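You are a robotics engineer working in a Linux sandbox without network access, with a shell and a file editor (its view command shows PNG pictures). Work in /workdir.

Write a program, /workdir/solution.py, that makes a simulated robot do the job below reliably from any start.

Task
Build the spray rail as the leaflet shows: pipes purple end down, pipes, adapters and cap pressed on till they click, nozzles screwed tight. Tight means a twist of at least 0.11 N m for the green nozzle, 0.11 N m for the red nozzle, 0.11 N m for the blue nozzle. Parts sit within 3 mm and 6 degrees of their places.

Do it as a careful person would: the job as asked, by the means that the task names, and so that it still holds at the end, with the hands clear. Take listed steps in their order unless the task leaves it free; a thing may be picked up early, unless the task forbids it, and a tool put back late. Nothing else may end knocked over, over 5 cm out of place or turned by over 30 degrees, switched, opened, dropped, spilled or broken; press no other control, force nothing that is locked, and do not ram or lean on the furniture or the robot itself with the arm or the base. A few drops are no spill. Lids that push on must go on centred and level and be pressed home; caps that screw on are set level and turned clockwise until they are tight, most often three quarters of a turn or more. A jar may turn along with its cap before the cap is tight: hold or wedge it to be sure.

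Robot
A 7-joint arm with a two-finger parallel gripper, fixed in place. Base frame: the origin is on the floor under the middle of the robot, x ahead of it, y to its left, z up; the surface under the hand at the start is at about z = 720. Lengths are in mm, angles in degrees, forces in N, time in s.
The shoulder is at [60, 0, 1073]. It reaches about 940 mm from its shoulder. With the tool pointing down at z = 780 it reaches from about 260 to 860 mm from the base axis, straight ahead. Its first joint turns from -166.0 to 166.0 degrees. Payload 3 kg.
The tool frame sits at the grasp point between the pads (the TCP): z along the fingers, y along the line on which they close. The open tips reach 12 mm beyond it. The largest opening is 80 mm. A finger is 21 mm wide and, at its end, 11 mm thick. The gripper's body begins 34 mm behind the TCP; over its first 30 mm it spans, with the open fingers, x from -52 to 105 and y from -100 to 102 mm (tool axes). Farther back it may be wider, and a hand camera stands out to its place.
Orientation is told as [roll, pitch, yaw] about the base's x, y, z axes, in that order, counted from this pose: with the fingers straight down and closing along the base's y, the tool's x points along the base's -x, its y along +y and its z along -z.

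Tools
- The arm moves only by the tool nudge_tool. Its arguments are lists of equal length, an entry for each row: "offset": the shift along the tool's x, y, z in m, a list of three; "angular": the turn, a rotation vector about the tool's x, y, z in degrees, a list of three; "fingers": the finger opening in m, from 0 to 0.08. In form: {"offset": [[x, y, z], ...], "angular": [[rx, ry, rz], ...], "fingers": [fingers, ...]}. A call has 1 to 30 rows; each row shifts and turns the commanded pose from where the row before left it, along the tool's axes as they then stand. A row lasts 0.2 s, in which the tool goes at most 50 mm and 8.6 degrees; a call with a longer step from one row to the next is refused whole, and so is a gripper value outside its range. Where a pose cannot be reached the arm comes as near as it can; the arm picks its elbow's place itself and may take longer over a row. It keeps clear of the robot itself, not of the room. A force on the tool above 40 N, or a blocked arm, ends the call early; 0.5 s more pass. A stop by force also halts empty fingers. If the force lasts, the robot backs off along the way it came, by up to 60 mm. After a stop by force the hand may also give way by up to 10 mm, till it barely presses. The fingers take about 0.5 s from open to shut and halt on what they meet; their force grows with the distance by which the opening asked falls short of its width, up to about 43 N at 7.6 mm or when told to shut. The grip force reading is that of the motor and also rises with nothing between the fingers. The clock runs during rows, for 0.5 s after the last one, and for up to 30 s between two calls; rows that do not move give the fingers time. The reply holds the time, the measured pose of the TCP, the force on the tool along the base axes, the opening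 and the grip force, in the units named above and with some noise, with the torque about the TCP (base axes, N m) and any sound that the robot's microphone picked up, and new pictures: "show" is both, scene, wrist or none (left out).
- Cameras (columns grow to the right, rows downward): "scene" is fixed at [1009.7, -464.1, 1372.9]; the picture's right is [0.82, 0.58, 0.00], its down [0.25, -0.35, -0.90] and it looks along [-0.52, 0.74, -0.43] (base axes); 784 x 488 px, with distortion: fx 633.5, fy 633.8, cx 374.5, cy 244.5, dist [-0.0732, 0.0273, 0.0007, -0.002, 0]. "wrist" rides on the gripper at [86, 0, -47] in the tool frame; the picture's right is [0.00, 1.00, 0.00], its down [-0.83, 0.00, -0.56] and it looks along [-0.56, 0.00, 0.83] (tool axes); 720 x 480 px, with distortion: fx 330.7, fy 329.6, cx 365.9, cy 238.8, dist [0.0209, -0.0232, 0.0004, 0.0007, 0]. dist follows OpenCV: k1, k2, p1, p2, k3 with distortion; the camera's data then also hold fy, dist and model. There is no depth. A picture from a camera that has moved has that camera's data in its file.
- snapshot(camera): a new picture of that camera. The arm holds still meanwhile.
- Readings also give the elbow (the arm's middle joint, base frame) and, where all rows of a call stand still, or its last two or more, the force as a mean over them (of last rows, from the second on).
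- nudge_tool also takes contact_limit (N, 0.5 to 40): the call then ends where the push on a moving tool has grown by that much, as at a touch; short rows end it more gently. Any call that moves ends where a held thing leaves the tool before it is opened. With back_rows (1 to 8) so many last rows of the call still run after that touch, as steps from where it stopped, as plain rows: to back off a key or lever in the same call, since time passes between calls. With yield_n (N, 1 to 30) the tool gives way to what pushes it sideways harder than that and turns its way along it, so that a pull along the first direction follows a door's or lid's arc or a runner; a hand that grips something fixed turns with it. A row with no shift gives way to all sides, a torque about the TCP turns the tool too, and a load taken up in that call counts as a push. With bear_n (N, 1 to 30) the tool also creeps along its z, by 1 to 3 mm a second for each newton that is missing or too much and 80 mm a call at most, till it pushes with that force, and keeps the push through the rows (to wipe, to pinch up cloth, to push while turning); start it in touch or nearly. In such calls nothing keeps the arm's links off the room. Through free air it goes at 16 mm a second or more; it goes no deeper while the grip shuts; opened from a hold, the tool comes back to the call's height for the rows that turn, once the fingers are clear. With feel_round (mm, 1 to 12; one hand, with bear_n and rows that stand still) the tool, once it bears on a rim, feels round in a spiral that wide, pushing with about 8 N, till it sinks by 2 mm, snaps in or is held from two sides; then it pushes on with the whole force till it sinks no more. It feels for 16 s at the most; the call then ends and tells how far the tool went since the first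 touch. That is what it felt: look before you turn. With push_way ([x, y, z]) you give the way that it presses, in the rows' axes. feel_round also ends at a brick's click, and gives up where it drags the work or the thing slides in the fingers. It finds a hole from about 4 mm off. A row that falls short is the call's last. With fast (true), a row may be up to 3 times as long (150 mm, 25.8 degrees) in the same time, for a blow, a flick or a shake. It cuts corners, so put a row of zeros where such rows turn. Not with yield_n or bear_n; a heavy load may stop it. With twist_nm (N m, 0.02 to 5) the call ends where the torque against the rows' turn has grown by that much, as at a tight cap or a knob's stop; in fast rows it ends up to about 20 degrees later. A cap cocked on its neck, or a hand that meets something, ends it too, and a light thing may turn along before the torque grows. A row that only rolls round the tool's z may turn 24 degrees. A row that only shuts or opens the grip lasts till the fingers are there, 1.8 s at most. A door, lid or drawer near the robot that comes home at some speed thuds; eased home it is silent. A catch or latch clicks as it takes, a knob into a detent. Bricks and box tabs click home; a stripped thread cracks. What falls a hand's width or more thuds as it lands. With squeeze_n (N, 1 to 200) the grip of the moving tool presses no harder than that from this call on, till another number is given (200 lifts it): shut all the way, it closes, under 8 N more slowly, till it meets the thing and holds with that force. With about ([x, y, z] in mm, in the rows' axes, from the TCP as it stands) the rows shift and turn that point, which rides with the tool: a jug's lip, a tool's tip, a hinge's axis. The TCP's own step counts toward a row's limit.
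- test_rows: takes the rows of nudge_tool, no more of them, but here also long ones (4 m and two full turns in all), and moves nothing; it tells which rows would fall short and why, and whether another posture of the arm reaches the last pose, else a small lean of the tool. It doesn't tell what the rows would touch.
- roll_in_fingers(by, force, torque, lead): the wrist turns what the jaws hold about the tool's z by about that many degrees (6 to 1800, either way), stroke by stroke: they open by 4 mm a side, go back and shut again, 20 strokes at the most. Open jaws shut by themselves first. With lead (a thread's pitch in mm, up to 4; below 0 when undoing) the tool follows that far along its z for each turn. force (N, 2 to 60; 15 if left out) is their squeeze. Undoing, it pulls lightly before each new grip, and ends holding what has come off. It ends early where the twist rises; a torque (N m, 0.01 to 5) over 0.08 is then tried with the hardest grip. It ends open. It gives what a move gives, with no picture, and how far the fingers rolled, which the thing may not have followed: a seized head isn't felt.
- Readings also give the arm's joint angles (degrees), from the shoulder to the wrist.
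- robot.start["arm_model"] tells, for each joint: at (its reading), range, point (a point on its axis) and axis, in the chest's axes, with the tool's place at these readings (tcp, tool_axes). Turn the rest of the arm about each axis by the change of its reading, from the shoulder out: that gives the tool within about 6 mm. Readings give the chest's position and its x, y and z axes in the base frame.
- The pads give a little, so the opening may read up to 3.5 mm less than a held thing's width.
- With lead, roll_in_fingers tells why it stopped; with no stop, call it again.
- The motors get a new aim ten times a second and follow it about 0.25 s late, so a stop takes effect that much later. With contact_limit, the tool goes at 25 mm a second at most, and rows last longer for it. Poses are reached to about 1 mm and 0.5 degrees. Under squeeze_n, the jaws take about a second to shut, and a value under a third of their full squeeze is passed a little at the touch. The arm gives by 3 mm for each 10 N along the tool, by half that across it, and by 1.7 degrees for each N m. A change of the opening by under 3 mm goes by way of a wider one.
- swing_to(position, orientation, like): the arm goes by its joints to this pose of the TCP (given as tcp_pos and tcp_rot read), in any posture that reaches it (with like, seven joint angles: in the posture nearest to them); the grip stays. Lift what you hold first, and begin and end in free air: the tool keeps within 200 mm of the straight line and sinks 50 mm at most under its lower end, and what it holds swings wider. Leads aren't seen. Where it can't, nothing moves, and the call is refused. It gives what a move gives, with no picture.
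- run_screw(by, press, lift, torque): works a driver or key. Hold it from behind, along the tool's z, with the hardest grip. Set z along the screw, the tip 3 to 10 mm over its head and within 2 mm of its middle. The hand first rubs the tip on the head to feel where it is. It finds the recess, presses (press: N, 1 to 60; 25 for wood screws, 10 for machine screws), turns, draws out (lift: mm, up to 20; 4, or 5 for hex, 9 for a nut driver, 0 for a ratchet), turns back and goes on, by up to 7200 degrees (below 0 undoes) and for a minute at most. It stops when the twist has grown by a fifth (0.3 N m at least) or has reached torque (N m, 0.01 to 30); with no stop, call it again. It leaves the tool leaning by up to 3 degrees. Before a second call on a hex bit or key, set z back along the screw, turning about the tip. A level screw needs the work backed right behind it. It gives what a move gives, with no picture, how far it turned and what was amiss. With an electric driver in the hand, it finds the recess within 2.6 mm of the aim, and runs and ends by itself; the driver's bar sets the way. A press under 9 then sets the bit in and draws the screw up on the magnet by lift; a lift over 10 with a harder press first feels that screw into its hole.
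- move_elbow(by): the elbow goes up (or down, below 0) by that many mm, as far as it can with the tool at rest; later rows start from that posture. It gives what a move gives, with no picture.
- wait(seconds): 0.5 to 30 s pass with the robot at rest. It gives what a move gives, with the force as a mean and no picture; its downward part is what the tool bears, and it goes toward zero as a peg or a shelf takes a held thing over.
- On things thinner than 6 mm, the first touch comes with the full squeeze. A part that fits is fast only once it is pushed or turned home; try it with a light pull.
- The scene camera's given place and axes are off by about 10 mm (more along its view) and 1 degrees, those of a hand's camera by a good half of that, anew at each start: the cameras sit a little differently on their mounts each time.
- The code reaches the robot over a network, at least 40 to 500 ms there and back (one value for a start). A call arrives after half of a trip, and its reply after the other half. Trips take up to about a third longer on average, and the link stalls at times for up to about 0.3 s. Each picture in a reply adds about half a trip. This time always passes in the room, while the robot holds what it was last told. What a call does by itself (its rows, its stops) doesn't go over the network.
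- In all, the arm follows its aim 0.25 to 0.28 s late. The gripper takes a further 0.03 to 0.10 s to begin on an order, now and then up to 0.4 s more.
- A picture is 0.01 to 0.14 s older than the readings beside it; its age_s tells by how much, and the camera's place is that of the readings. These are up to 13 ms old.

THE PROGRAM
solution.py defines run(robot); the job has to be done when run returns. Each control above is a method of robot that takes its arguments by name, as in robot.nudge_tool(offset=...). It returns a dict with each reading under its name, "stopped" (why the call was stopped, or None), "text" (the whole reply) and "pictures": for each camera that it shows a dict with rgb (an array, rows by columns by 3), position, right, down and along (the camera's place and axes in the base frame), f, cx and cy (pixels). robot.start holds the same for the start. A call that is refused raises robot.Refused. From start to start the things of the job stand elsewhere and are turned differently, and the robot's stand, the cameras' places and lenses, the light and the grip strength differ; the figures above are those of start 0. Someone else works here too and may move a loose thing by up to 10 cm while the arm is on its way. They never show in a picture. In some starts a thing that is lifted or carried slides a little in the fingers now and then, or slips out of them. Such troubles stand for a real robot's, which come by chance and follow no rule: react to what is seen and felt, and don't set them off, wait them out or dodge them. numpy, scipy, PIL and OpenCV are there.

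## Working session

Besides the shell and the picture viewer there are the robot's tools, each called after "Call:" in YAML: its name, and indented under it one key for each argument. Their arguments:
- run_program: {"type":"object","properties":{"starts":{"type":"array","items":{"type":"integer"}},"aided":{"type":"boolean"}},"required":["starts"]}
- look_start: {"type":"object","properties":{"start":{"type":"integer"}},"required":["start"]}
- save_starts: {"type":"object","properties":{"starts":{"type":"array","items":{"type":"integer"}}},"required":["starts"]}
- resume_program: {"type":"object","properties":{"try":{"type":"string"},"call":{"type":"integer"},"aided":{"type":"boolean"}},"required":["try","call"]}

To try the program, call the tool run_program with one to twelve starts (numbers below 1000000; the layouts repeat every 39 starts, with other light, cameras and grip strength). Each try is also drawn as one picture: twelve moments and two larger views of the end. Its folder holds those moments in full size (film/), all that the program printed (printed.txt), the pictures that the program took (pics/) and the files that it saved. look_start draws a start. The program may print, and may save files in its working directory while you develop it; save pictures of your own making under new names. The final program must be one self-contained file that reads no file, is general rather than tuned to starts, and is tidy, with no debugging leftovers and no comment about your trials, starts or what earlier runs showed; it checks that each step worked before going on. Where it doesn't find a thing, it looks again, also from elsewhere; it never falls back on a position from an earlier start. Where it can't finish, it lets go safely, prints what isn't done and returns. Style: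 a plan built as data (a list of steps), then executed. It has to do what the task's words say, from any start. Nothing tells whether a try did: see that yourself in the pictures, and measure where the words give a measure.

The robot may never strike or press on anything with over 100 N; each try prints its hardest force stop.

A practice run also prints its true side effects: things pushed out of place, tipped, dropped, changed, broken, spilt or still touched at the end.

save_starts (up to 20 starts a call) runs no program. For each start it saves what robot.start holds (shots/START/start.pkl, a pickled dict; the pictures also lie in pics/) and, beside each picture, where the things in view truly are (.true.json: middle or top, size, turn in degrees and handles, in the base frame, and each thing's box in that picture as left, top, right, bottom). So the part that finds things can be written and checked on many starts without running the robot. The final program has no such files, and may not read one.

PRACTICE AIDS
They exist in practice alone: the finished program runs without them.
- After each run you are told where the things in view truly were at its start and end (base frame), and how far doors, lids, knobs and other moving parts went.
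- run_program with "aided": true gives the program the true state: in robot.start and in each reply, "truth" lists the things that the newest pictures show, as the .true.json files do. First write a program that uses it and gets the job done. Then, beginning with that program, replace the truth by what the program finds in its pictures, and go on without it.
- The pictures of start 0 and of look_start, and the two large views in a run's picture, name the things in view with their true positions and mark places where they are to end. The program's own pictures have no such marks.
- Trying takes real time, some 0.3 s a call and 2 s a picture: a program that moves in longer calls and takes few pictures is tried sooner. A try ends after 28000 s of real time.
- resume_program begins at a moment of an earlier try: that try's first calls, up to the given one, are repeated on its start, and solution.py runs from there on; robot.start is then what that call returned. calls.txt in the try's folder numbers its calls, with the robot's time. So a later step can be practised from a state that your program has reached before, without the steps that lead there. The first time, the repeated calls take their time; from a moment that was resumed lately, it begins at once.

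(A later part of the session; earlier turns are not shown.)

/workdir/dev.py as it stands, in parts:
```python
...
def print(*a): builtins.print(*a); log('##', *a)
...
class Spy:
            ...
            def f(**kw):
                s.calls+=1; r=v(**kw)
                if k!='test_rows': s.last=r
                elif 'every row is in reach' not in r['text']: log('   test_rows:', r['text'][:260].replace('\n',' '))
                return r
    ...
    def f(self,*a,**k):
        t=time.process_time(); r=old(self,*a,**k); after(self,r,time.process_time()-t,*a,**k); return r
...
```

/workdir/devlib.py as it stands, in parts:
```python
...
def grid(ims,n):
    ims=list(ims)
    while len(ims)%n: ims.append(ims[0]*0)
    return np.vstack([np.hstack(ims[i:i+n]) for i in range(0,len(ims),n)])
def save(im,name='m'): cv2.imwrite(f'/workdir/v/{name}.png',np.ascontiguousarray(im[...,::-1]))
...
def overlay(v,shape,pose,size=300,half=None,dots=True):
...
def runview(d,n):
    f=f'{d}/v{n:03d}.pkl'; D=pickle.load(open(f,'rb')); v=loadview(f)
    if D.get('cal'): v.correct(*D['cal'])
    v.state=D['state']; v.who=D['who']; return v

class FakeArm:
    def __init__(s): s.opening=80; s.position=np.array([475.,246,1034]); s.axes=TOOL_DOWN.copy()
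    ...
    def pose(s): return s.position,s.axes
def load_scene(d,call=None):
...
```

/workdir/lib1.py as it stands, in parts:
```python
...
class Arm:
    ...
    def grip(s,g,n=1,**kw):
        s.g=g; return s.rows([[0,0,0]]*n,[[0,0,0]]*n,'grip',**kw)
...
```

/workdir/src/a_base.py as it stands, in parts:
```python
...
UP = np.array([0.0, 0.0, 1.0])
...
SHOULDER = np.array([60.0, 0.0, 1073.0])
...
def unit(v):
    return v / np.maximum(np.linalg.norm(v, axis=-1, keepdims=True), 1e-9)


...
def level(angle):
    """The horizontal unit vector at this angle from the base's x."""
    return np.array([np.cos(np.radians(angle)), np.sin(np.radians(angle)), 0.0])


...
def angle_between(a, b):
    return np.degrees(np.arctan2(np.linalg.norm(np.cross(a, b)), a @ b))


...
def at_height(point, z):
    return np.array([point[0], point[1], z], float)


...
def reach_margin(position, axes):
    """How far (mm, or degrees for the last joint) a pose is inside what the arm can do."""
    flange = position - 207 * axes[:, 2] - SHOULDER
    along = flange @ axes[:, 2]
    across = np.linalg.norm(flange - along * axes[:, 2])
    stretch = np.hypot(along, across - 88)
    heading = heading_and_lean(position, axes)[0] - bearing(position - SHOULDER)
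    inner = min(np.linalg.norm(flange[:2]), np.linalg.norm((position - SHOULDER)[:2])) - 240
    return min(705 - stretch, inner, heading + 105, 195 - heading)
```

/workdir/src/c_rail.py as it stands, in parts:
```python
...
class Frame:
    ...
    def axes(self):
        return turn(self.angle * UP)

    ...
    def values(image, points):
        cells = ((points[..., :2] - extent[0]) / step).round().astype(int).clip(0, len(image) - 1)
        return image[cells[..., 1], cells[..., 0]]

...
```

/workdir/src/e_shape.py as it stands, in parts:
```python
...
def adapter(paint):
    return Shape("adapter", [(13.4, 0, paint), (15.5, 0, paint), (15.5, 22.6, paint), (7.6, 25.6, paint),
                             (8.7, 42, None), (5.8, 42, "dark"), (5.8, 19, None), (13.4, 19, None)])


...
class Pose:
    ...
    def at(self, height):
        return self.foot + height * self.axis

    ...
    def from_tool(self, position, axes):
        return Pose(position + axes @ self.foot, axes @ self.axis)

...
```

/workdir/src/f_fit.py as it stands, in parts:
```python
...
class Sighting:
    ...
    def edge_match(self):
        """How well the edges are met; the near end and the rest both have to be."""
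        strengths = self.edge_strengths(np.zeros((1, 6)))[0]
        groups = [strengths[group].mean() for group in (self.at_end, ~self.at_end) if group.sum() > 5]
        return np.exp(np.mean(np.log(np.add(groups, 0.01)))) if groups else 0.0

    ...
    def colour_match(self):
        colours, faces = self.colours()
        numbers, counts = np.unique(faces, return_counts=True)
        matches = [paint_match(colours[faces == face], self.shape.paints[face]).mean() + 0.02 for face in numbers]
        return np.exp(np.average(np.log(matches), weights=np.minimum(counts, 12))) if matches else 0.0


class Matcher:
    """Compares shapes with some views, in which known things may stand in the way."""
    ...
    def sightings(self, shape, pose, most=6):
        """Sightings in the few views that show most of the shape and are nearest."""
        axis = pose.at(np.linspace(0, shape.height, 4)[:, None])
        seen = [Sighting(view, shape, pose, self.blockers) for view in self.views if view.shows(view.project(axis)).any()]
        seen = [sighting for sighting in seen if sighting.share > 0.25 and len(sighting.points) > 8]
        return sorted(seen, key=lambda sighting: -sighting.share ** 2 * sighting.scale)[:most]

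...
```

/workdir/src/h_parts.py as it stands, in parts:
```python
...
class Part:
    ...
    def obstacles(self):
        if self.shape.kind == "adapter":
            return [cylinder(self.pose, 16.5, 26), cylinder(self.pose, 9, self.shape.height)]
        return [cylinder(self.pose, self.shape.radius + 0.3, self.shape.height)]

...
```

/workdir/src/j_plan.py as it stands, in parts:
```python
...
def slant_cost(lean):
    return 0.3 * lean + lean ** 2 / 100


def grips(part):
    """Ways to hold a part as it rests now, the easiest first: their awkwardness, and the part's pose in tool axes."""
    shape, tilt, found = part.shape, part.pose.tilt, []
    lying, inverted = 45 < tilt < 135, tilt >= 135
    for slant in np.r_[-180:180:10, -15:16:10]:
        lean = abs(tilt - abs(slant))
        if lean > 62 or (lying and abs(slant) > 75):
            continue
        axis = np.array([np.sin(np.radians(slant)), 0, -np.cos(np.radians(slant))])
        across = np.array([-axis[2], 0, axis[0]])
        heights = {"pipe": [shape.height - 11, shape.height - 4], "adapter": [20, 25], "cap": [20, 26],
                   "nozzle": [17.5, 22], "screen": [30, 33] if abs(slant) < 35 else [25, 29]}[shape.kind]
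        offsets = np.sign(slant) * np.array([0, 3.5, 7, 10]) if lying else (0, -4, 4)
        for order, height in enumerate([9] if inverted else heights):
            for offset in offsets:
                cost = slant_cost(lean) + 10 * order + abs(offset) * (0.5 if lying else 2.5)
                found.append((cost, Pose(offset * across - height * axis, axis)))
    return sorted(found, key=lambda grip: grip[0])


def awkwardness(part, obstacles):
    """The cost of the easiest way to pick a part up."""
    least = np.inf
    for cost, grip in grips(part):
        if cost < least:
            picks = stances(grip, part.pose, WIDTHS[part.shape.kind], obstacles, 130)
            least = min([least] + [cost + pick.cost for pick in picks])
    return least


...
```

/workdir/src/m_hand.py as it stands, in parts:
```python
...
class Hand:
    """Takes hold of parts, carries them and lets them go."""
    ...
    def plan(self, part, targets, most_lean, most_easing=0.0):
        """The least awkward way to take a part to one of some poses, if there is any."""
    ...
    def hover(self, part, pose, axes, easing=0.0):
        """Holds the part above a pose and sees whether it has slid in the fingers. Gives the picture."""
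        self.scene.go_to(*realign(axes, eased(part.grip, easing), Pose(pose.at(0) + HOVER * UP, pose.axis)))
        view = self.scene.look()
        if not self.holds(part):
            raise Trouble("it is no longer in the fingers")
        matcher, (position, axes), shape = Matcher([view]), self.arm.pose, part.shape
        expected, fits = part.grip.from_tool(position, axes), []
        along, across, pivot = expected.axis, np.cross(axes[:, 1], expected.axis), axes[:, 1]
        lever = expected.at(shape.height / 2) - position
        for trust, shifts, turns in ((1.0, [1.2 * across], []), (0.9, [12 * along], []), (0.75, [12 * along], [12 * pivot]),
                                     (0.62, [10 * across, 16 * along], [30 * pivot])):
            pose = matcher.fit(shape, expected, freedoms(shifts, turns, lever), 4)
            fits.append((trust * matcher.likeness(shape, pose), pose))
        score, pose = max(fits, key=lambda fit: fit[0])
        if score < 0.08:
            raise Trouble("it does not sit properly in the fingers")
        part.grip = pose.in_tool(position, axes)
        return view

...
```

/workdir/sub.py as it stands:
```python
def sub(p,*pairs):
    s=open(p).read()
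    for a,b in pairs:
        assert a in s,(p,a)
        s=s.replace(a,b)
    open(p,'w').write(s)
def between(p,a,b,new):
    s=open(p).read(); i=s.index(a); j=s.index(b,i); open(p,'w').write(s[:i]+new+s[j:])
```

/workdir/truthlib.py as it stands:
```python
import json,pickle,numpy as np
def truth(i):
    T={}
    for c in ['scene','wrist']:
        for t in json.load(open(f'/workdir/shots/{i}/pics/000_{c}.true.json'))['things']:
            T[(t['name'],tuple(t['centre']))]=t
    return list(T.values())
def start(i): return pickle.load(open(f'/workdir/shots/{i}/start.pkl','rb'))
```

```bash
cd /workdir; cat src/e_shape.py src/f_fit.py src/b_view.py
```

```text
# ---------------------------------------------------------------- the parts' shapes

class Shape:
    """A solid of revolution. Its section is a ring of (radius, height, paint of the face that begins there).

    taper is the slope of its axis when it lies on its side.
    """

    def __init__(self, kind, section, taper=0.0):
        self.kind, self.taper = kind, taper
        self.corners = np.array([corner[:2] for corner in section], float)
        self.paints = [corner[2] for corner in section]
        self.radius, self.height = self.corners.max(0)
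        solid = np.zeros((5 * int(self.height + 4), 5 * int(self.radius + 3)), np.uint8)
        cv2.fillPoly(solid, [(5 * (self.corners + [0, 2])).round().astype(np.int32)], 1)
        self.solid = cv2.erode(solid, np.ones((3, 3), np.uint8))
        self.faces = list(zip(self.corners, np.roll(self.corners, -1, 0), self.paints))
        self.lowest = -1.0
        angles, samples = np.linspace(0, 2 * np.pi, 14, endpoint=False), []
        for number, (start, end, paint) in enumerate(self.faces):
            normals = revolve(unit(end - start)[::-1] * [1, -1], angles)
            shares = np.linspace(0, 1, int(min(np.linalg.norm(end - start) / 5, 5)) + 3)[1:-1] if paint else []
            samples += [np.c_[revolve(start + s * (end - start), angles), normals, 0 * angles + number] for s in shares]
        samples = np.vstack(samples)
        self.surface, self.normals, self.face_numbers = samples[:, :3], samples[:, 3:6], samples[:, 6].astype(int)

    def above(self, height):
        """The same shape, hidden up to this height."""
        shape = copy.copy(self)
        shape.lowest = height
        return shape

    def in_sight(self, points, eye):
        """Which of its own points the solid does not hide from the eye."""
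        steps = np.geomspace(0.8, np.hypot(self.height, 2 * self.radius), 34)[:, None, None]
        along = points + steps * unit(eye - points)
        rows = (5 * (along[..., 2] + 2)).round().astype(int).clip(0, self.solid.shape[0] - 1)
        columns = (5 * np.hypot(along[..., 0], along[..., 1])).round().astype(int).clip(0, self.solid.shape[1] - 1)
        return ~self.solid[rows, columns].any(0) & (points[:, 2] > self.lowest)

    def outline(self, eye):
        """Points and directions of the rims and flanks seen from an eye in the shape's own x-z plane."""
        points, directions = [], []
        for start, end, _ in self.faces:
            if start[0] > 0:
                angles = np.linspace(0, 2 * np.pi, int(12 + 1.6 * start[0]), endpoint=False)
                points.append(revolve(start, angles))
                directions.append(revolve([1, 0], angles + np.pi / 2))
            widening, rise = end - start
            if rise > 0:
                grazing = (start[0] + widening / rise * (eye[2] - start[1])) / max(eye[0], 1e-3)
                shares = np.linspace(0, 1, int(min(rise / 2.5, 14)) + 3)[1:-1, None]
                for angle in (np.arccos(grazing), -np.arccos(grazing)) if abs(grazing) < 1 else ():
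                    points.append(revolve(start + shares * (end - start), angle))
                    directions.append(revolve(unit(end - start) + 0 * shares, angle))
        points, directions = np.vstack(points), np.vstack(directions)
        seen = self.in_sight(points, eye)
        return points[seen], directions[seen]

    def patches(self, eye):
        """Points on the painted faces that turn towards the eye, with the numbers of these faces."""
        seen = (self.normals * unit(eye - self.surface)).sum(1) > 0.15
        seen[seen] = self.in_sight(self.surface[seen], eye)
        return self.surface[seen], self.face_numbers[seen]


def revolve(corners, angles):
    radius, height, angles = np.broadcast_arrays(*np.moveaxis(np.asarray(corners, float), -1, 0), angles)
    return np.stack([radius * np.cos(angles), radius * np.sin(angles), height], -1)


def pipe(length):
    return Shape("pipe", [(10.2, 0, None), (13.35, 0, "purple"), (13.35, 24, "white"), (13.35, length, "white"),
                          (10.2, length, "hollow")])


def adapter(paint):
    return Shape("adapter", [(13.4, 0, paint), (15.5, 0, paint), (15.5, 22.6, paint), (7.6, 25.6, paint),
                             (8.7, 42, None), (5.8, 42, "dark"), (5.8, 19, None), (13.4, 19, None)])


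def nozzle(paint):
    return Shape("nozzle", [(9.3, 0, paint), (11.7, 0, paint), (11.7, 17.2, paint), (3.6, 17.2, None),
                            (3.6, 20.2, None), (8.8, 20.2, paint), (8.8, 23.4, paint), (2, 23.4, None),
                            (0, 23.4, None), (0, 12, None), (9.3, 12, None)])


SCREEN = Shape("screen", [(0, 0, "yellow"), (5.1, 0, "yellow"), (5.9, 24, "yellow"), (7.8, 24, "yellow"),
                          (7.8, 26, "yellow"), (4.2, 26, "dark"), (4.2, 2, "dark"), (0, 2, None)], taper=0.11)
CAP = Shape("cap", [(13.4, 0, "white"), (16.5, 0, "white"), (16.5, 25.1, "white"), (15, 26.7, "white"),
                    (0, 26.7, None), (0, 19, None), (13.4, 19, None)])
SOCKET = Shape("socket", [(13.4, 0, None), (16.7, 0, None), (16.7, 4, "white"), (13.4, 4, "hollow")])


@dataclass
class Pose:
    foot: np.ndarray
    axis: np.ndarray

    def at(self, height):
        return self.foot + height * self.axis

    def in_tool(self, position, axes):
        return Pose((self.foot - position) @ axes, self.axis @ axes)

    def from_tool(self, position, axes):
        return Pose(position + axes @ self.foot, axes @ self.axis)

    @property
    def tilt(self):
        return angle_between(self.axis, UP)

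    def facing(self, eye):
        """Axes of the shape whose x-z plane holds the eye, and the eye in these axes."""
        side = unit(np.cross(self.axis, eye - self.foot + 1e-3))
        axes = np.c_[np.cross(side, self.axis), side, self.axis]
        return axes, (eye - self.foot) @ axes
# ---------------------------------------------------------------- matching shapes to pictures

HUES = {"red": (-4, 16), "green": (-140, 18), "blue": (124, 18), "purple": (57, 16), "yellow": (-80, 9)}
SHADES = {"white": (-0.15, 9), "charcoal": (-9, 0.0), "hollow": (-9, -0.2), "dark": (-9, -0.6)}


def paint_match(colours, paint):
    """From 0 to 1, how well colours (logarithms, relative to the table) suit a paint."""
    red, green, blue = np.moveaxis(colours, -1, 0)
    chroma = (red - green) + 1j * (blue - green)
    if paint in HUES:
        hue, tolerance = HUES[paint]
        miss = np.angle(chroma * np.exp(-1j * np.radians(hue)), deg=True) / tolerance
        return np.clip((abs(chroma) - 0.08) / 0.15, 0, 1) / (1 + miss ** 4)
    low, high = SHADES[paint]
    light = (red + green + blue) / 3
    shade = np.clip(0.5 + np.minimum(light - low, high - light) / 0.3, 0, 1)
    return shade if paint in ("dark", "hollow") else shade * np.clip((0.2 - abs(chroma)) / 0.1, 0, 1)


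class Sighting:
    """What a shape at a pose would show in one view."""

    def __init__(self, view, shape, pose, blockers):
        self.view, self.shape, self.pose = view, shape, pose
        self.middle = pose.at(shape.height / 2)
        sight = self.middle + np.linspace(0, 1, 25)[:, None] * (view.position - self.middle)
        self.blockers = [thing for thing in blockers if thing.distance(sight).min() < shape.height / 2 + shape.radius]
        self.axes, self.eye = pose.facing(view.position)
        local, directions = shape.outline(self.eye)
        points = pose.foot + local @ self.axes.T
        pixels, shown = self.locate(points)
        x, y = unit(view.project(points + 0.3 * directions @ self.axes.T) - pixels)[shown].T
        self.points, self.crossing = points[shown], np.c_[y * y, -2 * x * y, x * x]
        self.at_end = np.abs(local[shown, 2] - shape.height * (self.eye[2] > 0)) < 4
        self.share = shown.sum() / max(len(shown), 1)
        self.scale = view.lens[0, 0] / np.linalg.norm(view.position - self.middle)

    def locate(self, points):
        """The pixels of some points, and which of them the view shows with nothing in the way."""
        pixels = self.view.project(points)
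        shown = self.view.shows(pixels)
        sight = points + np.geomspace(3, 200, 22)[:, None, None] * unit(self.view.position - points)
        for thing in self.blockers:
            shown[shown] = thing.distance(sight[:, shown]).min(0) > 0
        return pixels, shown

    def moved(self, moves):
        """The edge points after each of these moves (a shift, and a small turn about the middle)."""
        return self.points + moves[:, None, :3] + np.cross(np.radians(moves[:, None, 3:]), self.points - self.middle)

    def edge_strengths(self, moves):
        tensor = self.view.sample(self.view.edges, self.view.project(self.moved(moves)))
        across = np.maximum((tensor * self.crossing).sum(-1), 0)
        along = np.maximum(tensor[..., 0] + tensor[..., 2] - across, 0)
        return np.maximum(np.sqrt(across) - np.sqrt(along), 0)

    def edge_match(self):
        """How well the edges are met; the near end and the rest both have to be."""
        strengths = self.edge_strengths(np.zeros((1, 6)))[0]
        groups = [strengths[group].mean() for group in (self.at_end, ~self.at_end) if group.sum() > 5]
        return np.exp(np.mean(np.log(np.add(groups, 0.01)))) if groups else 0.0

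    def colours(self):
        """The colours seen on the shape, and on which of its faces."""
        points, faces = self.shape.patches(self.eye)
        pixels, shown = self.locate(self.pose.foot + points @ self.axes.T)
        return self.view.sample(self.view.colours, pixels[shown]) if shown.any() else np.zeros((0, 3)), faces[shown]

    def colour_match(self):
        colours, faces = self.colours()
        numbers, counts = np.unique(faces, return_counts=True)
        matches = [paint_match(colours[faces == face], self.shape.paints[face]).mean() + 0.02 for face in numbers]
        return np.exp(np.average(np.log(matches), weights=np.minimum(counts, 12))) if matches else 0.0


class Matcher:
    """Compares shapes with some views, in which known things may stand in the way."""

    def __init__(self, views, blockers=()):
        self.views, self.blockers = views, blockers

    def sightings(self, shape, pose, most=6):
        """Sightings in the few views that show most of the shape and are nearest."""
        axis = pose.at(np.linspace(0, shape.height, 4)[:, None])
        seen = [Sighting(view, shape, pose, self.blockers) for view in self.views if view.shows(view.project(axis)).any()]
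        seen = [sighting for sighting in seen if sighting.share > 0.25 and len(sighting.points) > 8]
        return sorted(seen, key=lambda sighting: -sighting.share ** 2 * sighting.scale)[:most]

    def likeness(self, shape, pose):
        """From 0 to 1, how well the views that show most of it bear out a shape at a pose."""
        seen = self.sightings(shape, pose)
        if not seen:
            return 0.0
        most = max(sighting.share for sighting in seen)
        scores = sorted(s.edge_match() * s.colour_match() for s in seen if s.share > most - 0.1)
        return np.sqrt(most) * np.mean(scores[int(0.35 * len(scores)):])

    def fit(self, shape, pose, ways, rounds=3):
        """Slides and turns a pose along the given freedoms until its edges lie on those of the pictures."""
        seen, move = self.sightings(shape, pose), np.zeros(6)
        for index in range(rounds if seen else 0):
            if index == 2:
                seen, move = self.sightings(shape, pose) or seen, np.zeros(6)
            best = seen[0]
            pixels = best.scale * np.linalg.norm(best.moved(ways) - best.points, axis=-1).mean(1)
            steps = np.ceil(np.maximum(pixels / 2.5, 1 + (len(ways) < 4)))
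            while np.prod(2 * steps + 1) * len(seen) > 10000:
                steps[steps.argmax()] -= 1
            ticks = [np.linspace(-1, 1, 2 * int(count) + 1) for count in steps]
            moves = move + np.stack(np.meshgrid(*ticks), -1).reshape(-1, len(ways)) @ ways
            move = moves[np.argmax(sum(s.share ** 2 * s.scale * s.edge_strengths(moves).mean(1) for s in seen))]
            axis = turn(move[3:]) @ best.pose.axis
            pose = Pose(best.middle + move[:3] - shape.height / 2 * axis, axis)
            ways = ways * 0.7 / steps[:, None]
        return pose


def freedoms(shifts=(), turns=(), lever=np.zeros(3)):
    """The ways a pose may be wrong, each as far as it is to be searched. lever leads from the pivot to the middle."""
    turning = [[*np.cross(np.radians(vector), lever), *vector] for vector in turns]
    return np.array([[*shift, 0, 0, 0] for shift in shifts] + turning, float)


def level_freedoms(size):
    return freedoms(size * np.eye(3)[:2])


# ---------------------------------------------------------------- pictures

CAMERA_MOUNT = np.array([85.8, 0.0, -47.5])
CAMERA_SLANT = 34.2


class View:
    """A picture with its camera. tool is the hand's pose and gap its opening, for a wrist picture."""

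    def __init__(self, picture, tool=None, gap=80.0):
        self.rgb = picture["rgb"]
        self.position = np.array(picture["position"], float)
        left, _, right = np.linalg.svd(np.array([picture["right"], picture["down"], picture["along"]]).T)
        self.axes = left @ right
        self.lens = np.array([[picture["f"], 0, picture["cx"]],
                              [0, picture.get("fy", picture["f"]), picture["cy"]], [0, 0, 1.0]])
        self.distortion = np.array(picture.get("dist", np.zeros(5)), float)
        self.tool, self.gap = tool, gap
        self.usable = np.ones(self.rgb.shape[:2], np.uint8)
        if tool is not None:
            self.mask_fingers(14)
        smooth = cv2.GaussianBlur(self.rgb.astype(np.float32), (0, 0), 0.7)
        logs = np.log(smooth + 10)
        typical = np.median(logs[self.usable > 0], 0)
        self.colours, self.cast = logs - typical, typical - typical.mean()
        self.edges = edge_tensor(smooth)

    def correct(self, mount_error, cast):
        """Allows for the camera's colour cast and the error of its mount (a shift and a turn in its own axes)."""
        self.colours, self.cast = self.colours + (self.cast - cast), cast
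        self.position = self.position + self.axes @ mount_error[:3]
        self.axes = self.axes @ turn(mount_error[3:])
        self.mask_fingers(4)
        return self

    def mask_fingers(self, margin):
        self.usable[:] = 1
        position, axes = self.tool
        for side in (-1, 1):
            for block in FINGER_BLOCKS:
                corners = block_points(block, 100) + [0, self.gap / 2, 0]
                self.hide(position + (corners * [1, side, 1]) @ axes.T, margin)

    def hide(self, corners, margin):
        """Leaves out the part of the picture that a convex thing with these corners covers."""
        outline = cv2.convexHull(self.project(corners, limit=False).clip(-5000, 5000).round().astype(np.int32))
        cv2.fillConvexPoly(self.usable, outline, 0)
        cv2.polylines(self.usable, [outline], True, 0, 2 * margin + 1)

    def project(self, points, limit=True):
        """Pixels of base-frame points; with limit, those far outside the lens's field get a far-off pixel."""
        local = (np.asarray(points, float) - self.position) @ self.axes
        depth = np.maximum(local[..., 2], 1e-3)
        x, y = local[..., 0] / depth, local[..., 1] / depth
        r2 = np.minimum(x * x + y * y, 2.2)
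        k1, k2, p1, p2, k3 = self.distortion
        gain = 1 + r2 * (k1 + r2 * (k2 + r2 * k3))
        u = x * gain + 2 * p1 * x * y + p2 * (r2 + 2 * x * x)
        v = y * gain + p1 * (r2 + 2 * y * y) + 2 * p2 * x * y
        pixels = np.stack([u, v], -1) * np.diag(self.lens)[:2] + self.lens[:2, 2]
        if limit:
            pixels[r2 >= 2.2] = -1000
        return pixels

    def rays(self, pixels):
        """Sight lines in the camera's axes, at depth 1."""
        flat = cv2.undistortPoints(np.asarray(pixels, float).reshape(-1, 1, 2), self.lens, self.distortion)
        return np.c_[flat.reshape(-1, 2), np.ones(len(flat))]

    def on_level(self, pixels, z):
        rays = self.rays(pixels) @ self.axes.T
        return self.position + rays * (z - self.position[2]) / np.minimum(rays[:, 2:], -1e-3)

    def sample(self, image, pixels):
        grid = pixels.astype(np.float32).reshape(-1, pixels.shape[-2], 2)
        values = cv2.remap(image, grid, None, cv2.INTER_LINEAR, borderMode=cv2.BORDER_REPLICATE)
        return values.reshape(pixels.shape[:-1] + image.shape[2:])

    def shows(self, pixels):
        rows, columns = self.usable.shape
        x, y = pixels[..., 0].round().astype(int), pixels[..., 1].round().astype(int)
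        inside = (x > 1) & (x < columns - 2) & (y > 1) & (y < rows - 2)
        return inside & (self.usable[y.clip(0, rows - 1), x.clip(0, columns - 1)] > 0)


def edge_tensor(image):
    """The colour gradient's products (xx, xy, yy), scaled so that a clear edge peaks near 1."""
    light = cv2.GaussianBlur(image, (0, 0), 3) + 25
    across, down = (cv2.Sobel(image, -1, *order) / (8 * light) for order in ((1, 0), (0, 1)))
    tensor = np.stack([across * across, across * down, down * down], -1).mean(2)
    peak = cv2.dilate(np.sqrt(tensor[..., 0] + tensor[..., 2]), np.ones((5, 5)))
    return tensor / (peak[..., None] + 0.02) ** 2


def camera_pose(position, heading, tilt):
    """The tool pose that puts the hand's camera at a position, looking tilt degrees up from straight down."""
    axes = attitude(heading, CAMERA_SLANT - tilt)
    return position - axes @ CAMERA_MOUNT, axes


# A block is (x from, x to, y from, y to, z from, z to) in tool axes; a finger's y counts from its pad.
FINGER_BLOCKS = [(-10.5, 10.5, 0, 12, -9, 12), (-10.5, 10.5, 8, 19, -17, -7), (-10.5, 10.5, 12, 27, -36, -16)]


def block_points(block, spacing):
    """Points on the faces of a block, at most this far apart."""
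    low, high = np.reshape(block, (3, 2)).T
    ticks = [np.linspace(a, b, int(np.ceil((b - a) / spacing)) + 1) for a, b in zip(low, high)]
    points = np.stack(np.meshgrid(*ticks), -1).reshape(-1, 3)
    return points[((points == low) | (points == high)).any(1)]
```

```bash
cd /workdir; grep -n -A40 "STEP grey" runs/027_start11/log.txt | cut -c1-200 | head -50
```

```text
297:== STEP grey adapter call 241 real 16:35:46
298-   PLAN grey adapter cpu 4.5 cost 55.3 grip [10.0, 0.0, 17.3] slant 30 easing 0 pick h50 lean 30 open 49 place h90 lean 30 open 49
299-c244 t376.5 move_freely<go_over<take [275.0, 819.9, 848.3] [-0.2, -29.6, 50.2] F [-0.4, -0.4, 0.0] Mz 0.03 gap 49.1 J [83, 62, -10, 64, -11, 29, 38] 
300-c245 t377.6 picture<look<check [275.0, 819.9, 848.3] [-0.2, -29.6, 50.3] F [0.1, -0.6, -0.8] Mz 0.01 gap 49.1 J [83, 62, -10, 64, -11, 29, 38] 
301-   snap 40
302-   CHECK True ada 0.36
303-c247 t379.5 move_freely<take<fetch [278.3, 816.9, 796.2] [0.0, -30.3, 50.1] F [0.0, 0.5, 0.2] Mz 0.0 gap 49.1 J [83, 68, -11, 61, -12, 25, 40] 
304-c248 t380.6 picture<look<check [277.9, 817.3, 796.3] [0.0, -30.3, 50.1] F [0.4, 0.4, -0.8] Mz -0.01 gap 49.1 J [83, 68, -11, 61, -12, 25, 40] 
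305-   snap 41
306-   CHECK True ada 0.31
307-c250 t384.1 move_freely<settle<close_in [276.2, 819.6, 761.6] [0.0, -30.3, 49.6] F [-0.4, -0.6, 0.5] Mz 0.01 gap 49.1 J [82, 74, -11, 55, -11, 25, 41] 
308-c251 t385.8 move_freely<settle<close_in [276.3, 821.7, 741.0] [0.2, -29.8, 50.0] F [-0.3, -0.2, -0.1] Mz 0.02 gap 49.1 J [82, 78, -10, 50, -11, 26, 40] 
309-c252 t386.6 move_freely<settle<close_in [276.6, 820.1, 739.1] [0.2, -29.8, 50.0] F [-0.1, -0.2, -0.9] Mz 0.02 gap 49.1 J [82, 78, -10, 51, -11, 26, 40] 
310-c253 t388.1 set_fingers<shut_on<close_in [276.6, 819.4, 739.6] [-0.4, -30.0, 50.3] F [0.6, 0.0, 0.1] Mz 0.0 gap 31.6 J [82, 78, -11, 51, -11, 26, 41] 
311-   GRIP grey adapter [9.6, 0.0, 17.1] [-50.0, -0.0, -86.6] TRUE [276.0, 819.0, 741.0] tilt 0 err [0.7, 0.6, 0.0]
312-c254 t389.8 lift<fetch<offer [276.6, 819.9, 766.5] [-0.4, -29.9, 50.3] F [-0.4, 0.4, -0.4] Mz 0.01 gap 31.6 J [82, 73, -11, 56, -12, 26, 40] 
313-c255 t392.6 move_freely<go_over<go_to [280.1, 819.2, 948.7] [-0.4, -29.9, 50.3] F [-0.5, -0.2, 0.1] Mz 0.0 gap 31.6 J [82, 52, -9, 66, -12, 36, 36] 
314-c256 t395.7 move_freely<go_over<go_to [477.3, 457.3, 950.6] [-0.1, -30.1, 89.8] F [-0.6, 0.1, 0.2] Mz -0.03 gap 31.6 J [2, 20, 45, 126, 23, 20, -68] 
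315-c257 t396.9 raise_elbow<go_over<go_to [477.8, 457.2, 950.3] [-0.1, -30.1, 89.7] F [0.2, 0.7, -0.2] Mz 0.0 gap 31.6 J [17, 17, 30, 125, 35, 22, -76] ['out of reach, approached as far as the arm can
316-c258 t397.7 move_freely<go_to<hover [479.7, 460.4, 936.0] [-0.1, -30.1, 90.3] F [-0.2, 0.1, 0.1] Mz -0.03 gap 31.6 J [18, 19, 30, 124, 35, 21, -77] 
317-c259 t398.7 picture<look<hover [479.6, 460.2, 936.1] [-0.1, -30.1, 90.2] F [0.2, 0.3, -0.8] Mz 0.0 gap 31.6 J [18, 19, 30, 124, 35, 21, -77] 
318-   snap 42
319-## grey adapter: it does not sit properly in the fingers
320-c261 t400.7 lift<recover<execute [478.7, 461.5, 964.0] [-0.1, -30.1, 90.2] F [1.1, 0.0, -0.8] Mz 0.03 gap 31.6 J [17, 16, 30, 124, 34, 24, -74] 
321-c263 t403.4 move_freely<go_over<go_to [305.2, 377.7, 841.6] [0.4, -30.1, 99.9] F [-0.1, 0.4, 0.0] Mz -0.01 gap 31.6 J [7, 16, 52, 147, 84, 8, -127] 
322-c264 t404.7 raise_elbow<go_over<go_to [306.1, 378.0, 841.9] [0.4, -30.1, 99.9] F [0.2, 0.0, -0.2] Mz 0.01 gap 31.6 J [28, 12, 30, 147, 88, 14, -128] ['out of reach, approached as far as the arm ca
323-c265 t406.1 move_freely<go_to<hover [306.7, 373.7, 783.5] [0.2, -29.6, 99.6] F [-0.7, 0.7, -0.6] Mz 0.02 gap 31.6 J [30, 24, 28, 140, 105, 10, -149] 
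324-c266 t407.1 picture<look<hover [306.5, 373.9, 783.8] [0.2, -29.7, 99.6] F [0.2, 0.4, 0.0] Mz -0.02 gap 31.6 J [30, 24, 28, 140, 105, 10, -149] 
325-   snap 43
326-## grey adapter: it does not sit properly in the fingers
327-c268 t410.1 recover<execute<execute [307.1, 376.5, 739.6] [-0.3, -29.7, 99.9] F [-0.3, 0.3, 0.0] Mz 0.02 gap 31.6 J [35, 32, 22, 135, 116, 12, -163] ["stopped in row 11: the force on the tool chan
328-c269 t411.4 set_fingers<recover<execute [307.0, 377.5, 739.7] [-0.3, -29.8, 99.9] F [-0.2, 0.4, 0.4] Mz 0.0 gap 43.3 J [35, 32, 22, 135, 116, 12, -163] 
329-c270 t413.0 recover<execute<execute [306.1, 376.9, 779.1] [-0.3, -29.7, 99.9] F [-0.3, -0.2, 0.5] Mz 0.01 gap 43.3 J [32, 24, 26, 140, 107, 11, -152] 
330-c271 t414.1 move_freely<go_over<go_to [306.0, 376.7, 830.0] [-0.2, -29.7, 99.8] F [-0.2, 0.2, 0.2] Mz 0.01 gap 79.7 J [29, 14, 30, 146, 92, 13, -133] 
331-c272 t418.7 move_freely<go_over<go_to [265.1, 398.2, 973.1] [0.0, 22.6, -19.1] F [-0.8, 0.3, 0.3] Mz -0.02 gap 79.7 J [30, -6, 26, 140, 30, 56, 55] 
332-c273 t419.8 picture<look<look_from [265.1, 398.5, 973.1] [0.1, 22.6, -18.9] F [0.7, 0.1, -0.3] Mz 0.0 gap 79.7 J [30, -6, 26, 140, 30, 56, 55] 
333-   snap 44
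334-c275 t424.9 move_freely<go_over<go_to [311.9, 328.4, 974.2] [-0.4, 22.2, 96.5] F [0.3, 0.2, 0.3] Mz 0.05 gap 79.7 J [33, -6, 25, 138, -13, 65, -32] 
335-c276 t426.0 picture<look<look_from [311.7, 328.7, 974.6] [-0.4, 22.2, 96.6] F [0.5, 0.7, -0.6] Mz 0.01 gap 79.7 J [33, -6, 25, 138, -13, 65, -32] 
336-   snap 45
337-c278 t431.1 move_freely<go_over<go_to [345.8, 405.4, 972.0] [0.2, 22.0, -143.0] F [-0.4, 0.5, -0.4] Mz -0.02 gap 79.7 J [40, -6, 14, 150, -18, 16, -146] 
```

```bash
cd /workdir; cat > t.py <<'E'
from devlib import *
d='/workdir/runs/027_start11'
ims=[]
for n in (42,43):
    v=runview(d,n); st=v.state['grey adapter']; g=Pose(*st[1]); pose=g.from_tool(*v.tool); sh=adapter('charcoal')
    m=Matcher([v]); s=m.sightings(sh,pose)
    print(n,[(x.share,x.edge_match(),x.colour_match()) for x in s],[t for t in v.truth if 'grey' in t['name']][0]['centre'],pose.at(21))
    ims+= [overlay(v,sh,pose,400,dots=False),overlay(v,sh,pose,400)]
save(grid(ims,4))
E
rm -f v/m.png; python t.py
```

```text
42 [] [480.0, 459.0, 938.0] [479.6  460.42 937.5 ]
43 [] [307.0, 373.0, 785.0] [306.46 374.13 785.2 ]
```

View /workdir/v/m.png

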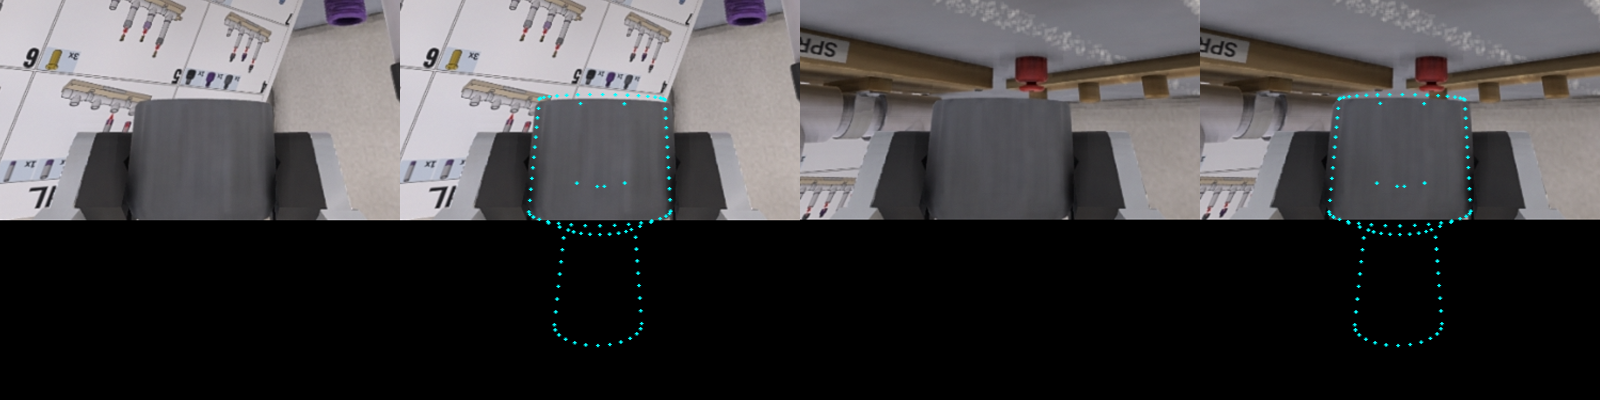

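```bash
cd /workdir; cat > e1.py <<'E'
from sub import *
sub('src/f_fit.py',
("""    def __init__(self, views, blockers=()):
        self.views, self.blockers = views, blockers
""","""    def __init__(self, views, blockers=(), least_share=0.25):
        self.views, self.blockers, self.least_share = views, blockers, least_share
"""),
("sighting.share > 0.25 and","sighting.share > self.least_share and"))
sub('src/m_hand.py',("Matcher([view]), self.arm.pose, part.shape","Matcher([view], (), 0.05), self.arm.pose, part.shape"))
sub('src/a_base.py',("min(705 - stretch","min(711 - stretch"))
between('src/j_plan.py','def grips(part):','def awkwardness','''def grips(part):
    """Ways to hold a part as it rests now, the easiest first: their awkwardness, and the part's pose in tool axes."""
    shape, tilt, found = part.shape, part.pose.tilt, []
    lying, inverted = 45 < tilt < 135, tilt >= 135
    for slant in np.r_[-180:180:10, -35:36:10]:
        lean = abs(tilt - abs(slant))
        if lean > 62:
            continue
        axis = np.array([np.sin(np.radians(slant)), 0, -np.cos(np.radians(slant))])
        across = np.array([-axis[2], 0, axis[0]])
        heights = {"pipe": [shape.height - 11, shape.height - 4], "adapter": [20, 25], "cap": [20, 26],
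                   "nozzle": [17.5, 22], "screen": [30, 33] if abs(slant) < 35 else [25, 29]}[shape.kind]
        if abs(slant) > 75:
            heights = [9] if inverted or abs(slant) > 115 else [shape.height / 2 if shape.kind == "pipe" else 12]
        offsets = np.sign(slant) * np.array([0, 3.5, 7, 10]) if lying else (0, -4, 4)
        for order, height in enumerate(heights):
            for offset in offsets:
                cost = slant_cost(lean) + 10 * order + abs(offset) * (0.5 if lying else 2.5)
                found.append((cost, Pose(offset * across - height * axis, axis)))
    return sorted(found, key=lambda grip: grip[0])


''')
E
python e1.py; cat > t.py <<'E'
from devlib import *
sc,parts=load_scene('027_start13',0); H=Hand(sc.arm,sc)
sc.bench.obstacles=sc.bench.obstacles[-1:]
for p in parts.values(): p.pose=None
spot=at_height(SHOULDER+500*level(45),720)
for n in ('long riser','short riser','stub pipe','black adapter','flush cap','red nozzle','first screen'):
    p=parts[n]; out=[]; sh=p.shape
    for a in range(0,360,45):
        ax=unit(level(45+a)+sh.taper*UP); p.pose=Pose(spot+(sh.radius-sh.taper*(sh.height-2))*UP-sh.height/2*level(45+a),ax)
        e=0.4*np.degrees(np.arctan2(2*sh.corners[1,0],sh.height))
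        c=H.plan(p,[Pose(spot,UP)],62,e)
        out.append('%d:%s'%(a,c and '%.0f(s%.0f e%.0f)'%(c.cost,np.sign(c.grip.axis[0])*angle_between(c.grip.axis,-UP),c.easing)))
    p.pose=None; print(n,*out)
E
time python t.py
```

```text
long riser 0:77(s-40 e0) 45:77(s-40 e0) 90:77(s-40 e0) 135:77(s-40 e0) 180:81(s60 e0) 225:80(s60 e0) 270:81(s-40 e0) 315:77(s-40 e0)
short riser 0:77(s-40 e0) 45:77(s-40 e0) 90:77(s-40 e0) 135:77(s-40 e0) 180:81(s60 e0) 225:80(s60 e0) 270:81(s60 e0) 315:77(s-40 e0)
stub pipe 0:82(s-40 e0) 45:81(s-40 e0) 90:82(s-40 e0) 135:81(s60 e0) 180:81(s60 e0) 225:80(s60 e0) 270:81(s60 e0) 315:81(s60 e0)
black adapter 0:95(s-40 e15) 45:95(s-40 e15) 90:95(s-40 e15) 135:94(s60 e15) 180:94(s60 e15) 225:93(s60 e15) 270:94(s60 e15) 315:94(s60 e15)
flush cap 0:90(s-40 e10) 45:90(s-40 e10) 90:90(s-40 e10) 135:91(s-40 e10) 180:90(s60 e10) 225:90(s60 e10) 270:90(s60 e10) 315:91(s-40 e10)
red nozzle 0:100(s-40 e9) 45:99(s-40 e9) 90:100(s-40 e9) 135:100(s-40 e9) 180:101(s60 e9) 225:100(s60 e9) 270:101(s60 e9) 315:100(s-40 e9)
first screen 0:85(s-35 e4) 45:85(s-35 e4) 90:85(s-35 e4) 135:86(s-35 e4) 180:90(s-35 e4) 225:90(s60 e9) 270:90(s-35 e4) 315:86(s-35 e4)
real	4m41.254s
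user	4m37.718s
sys	0m2.334s
```

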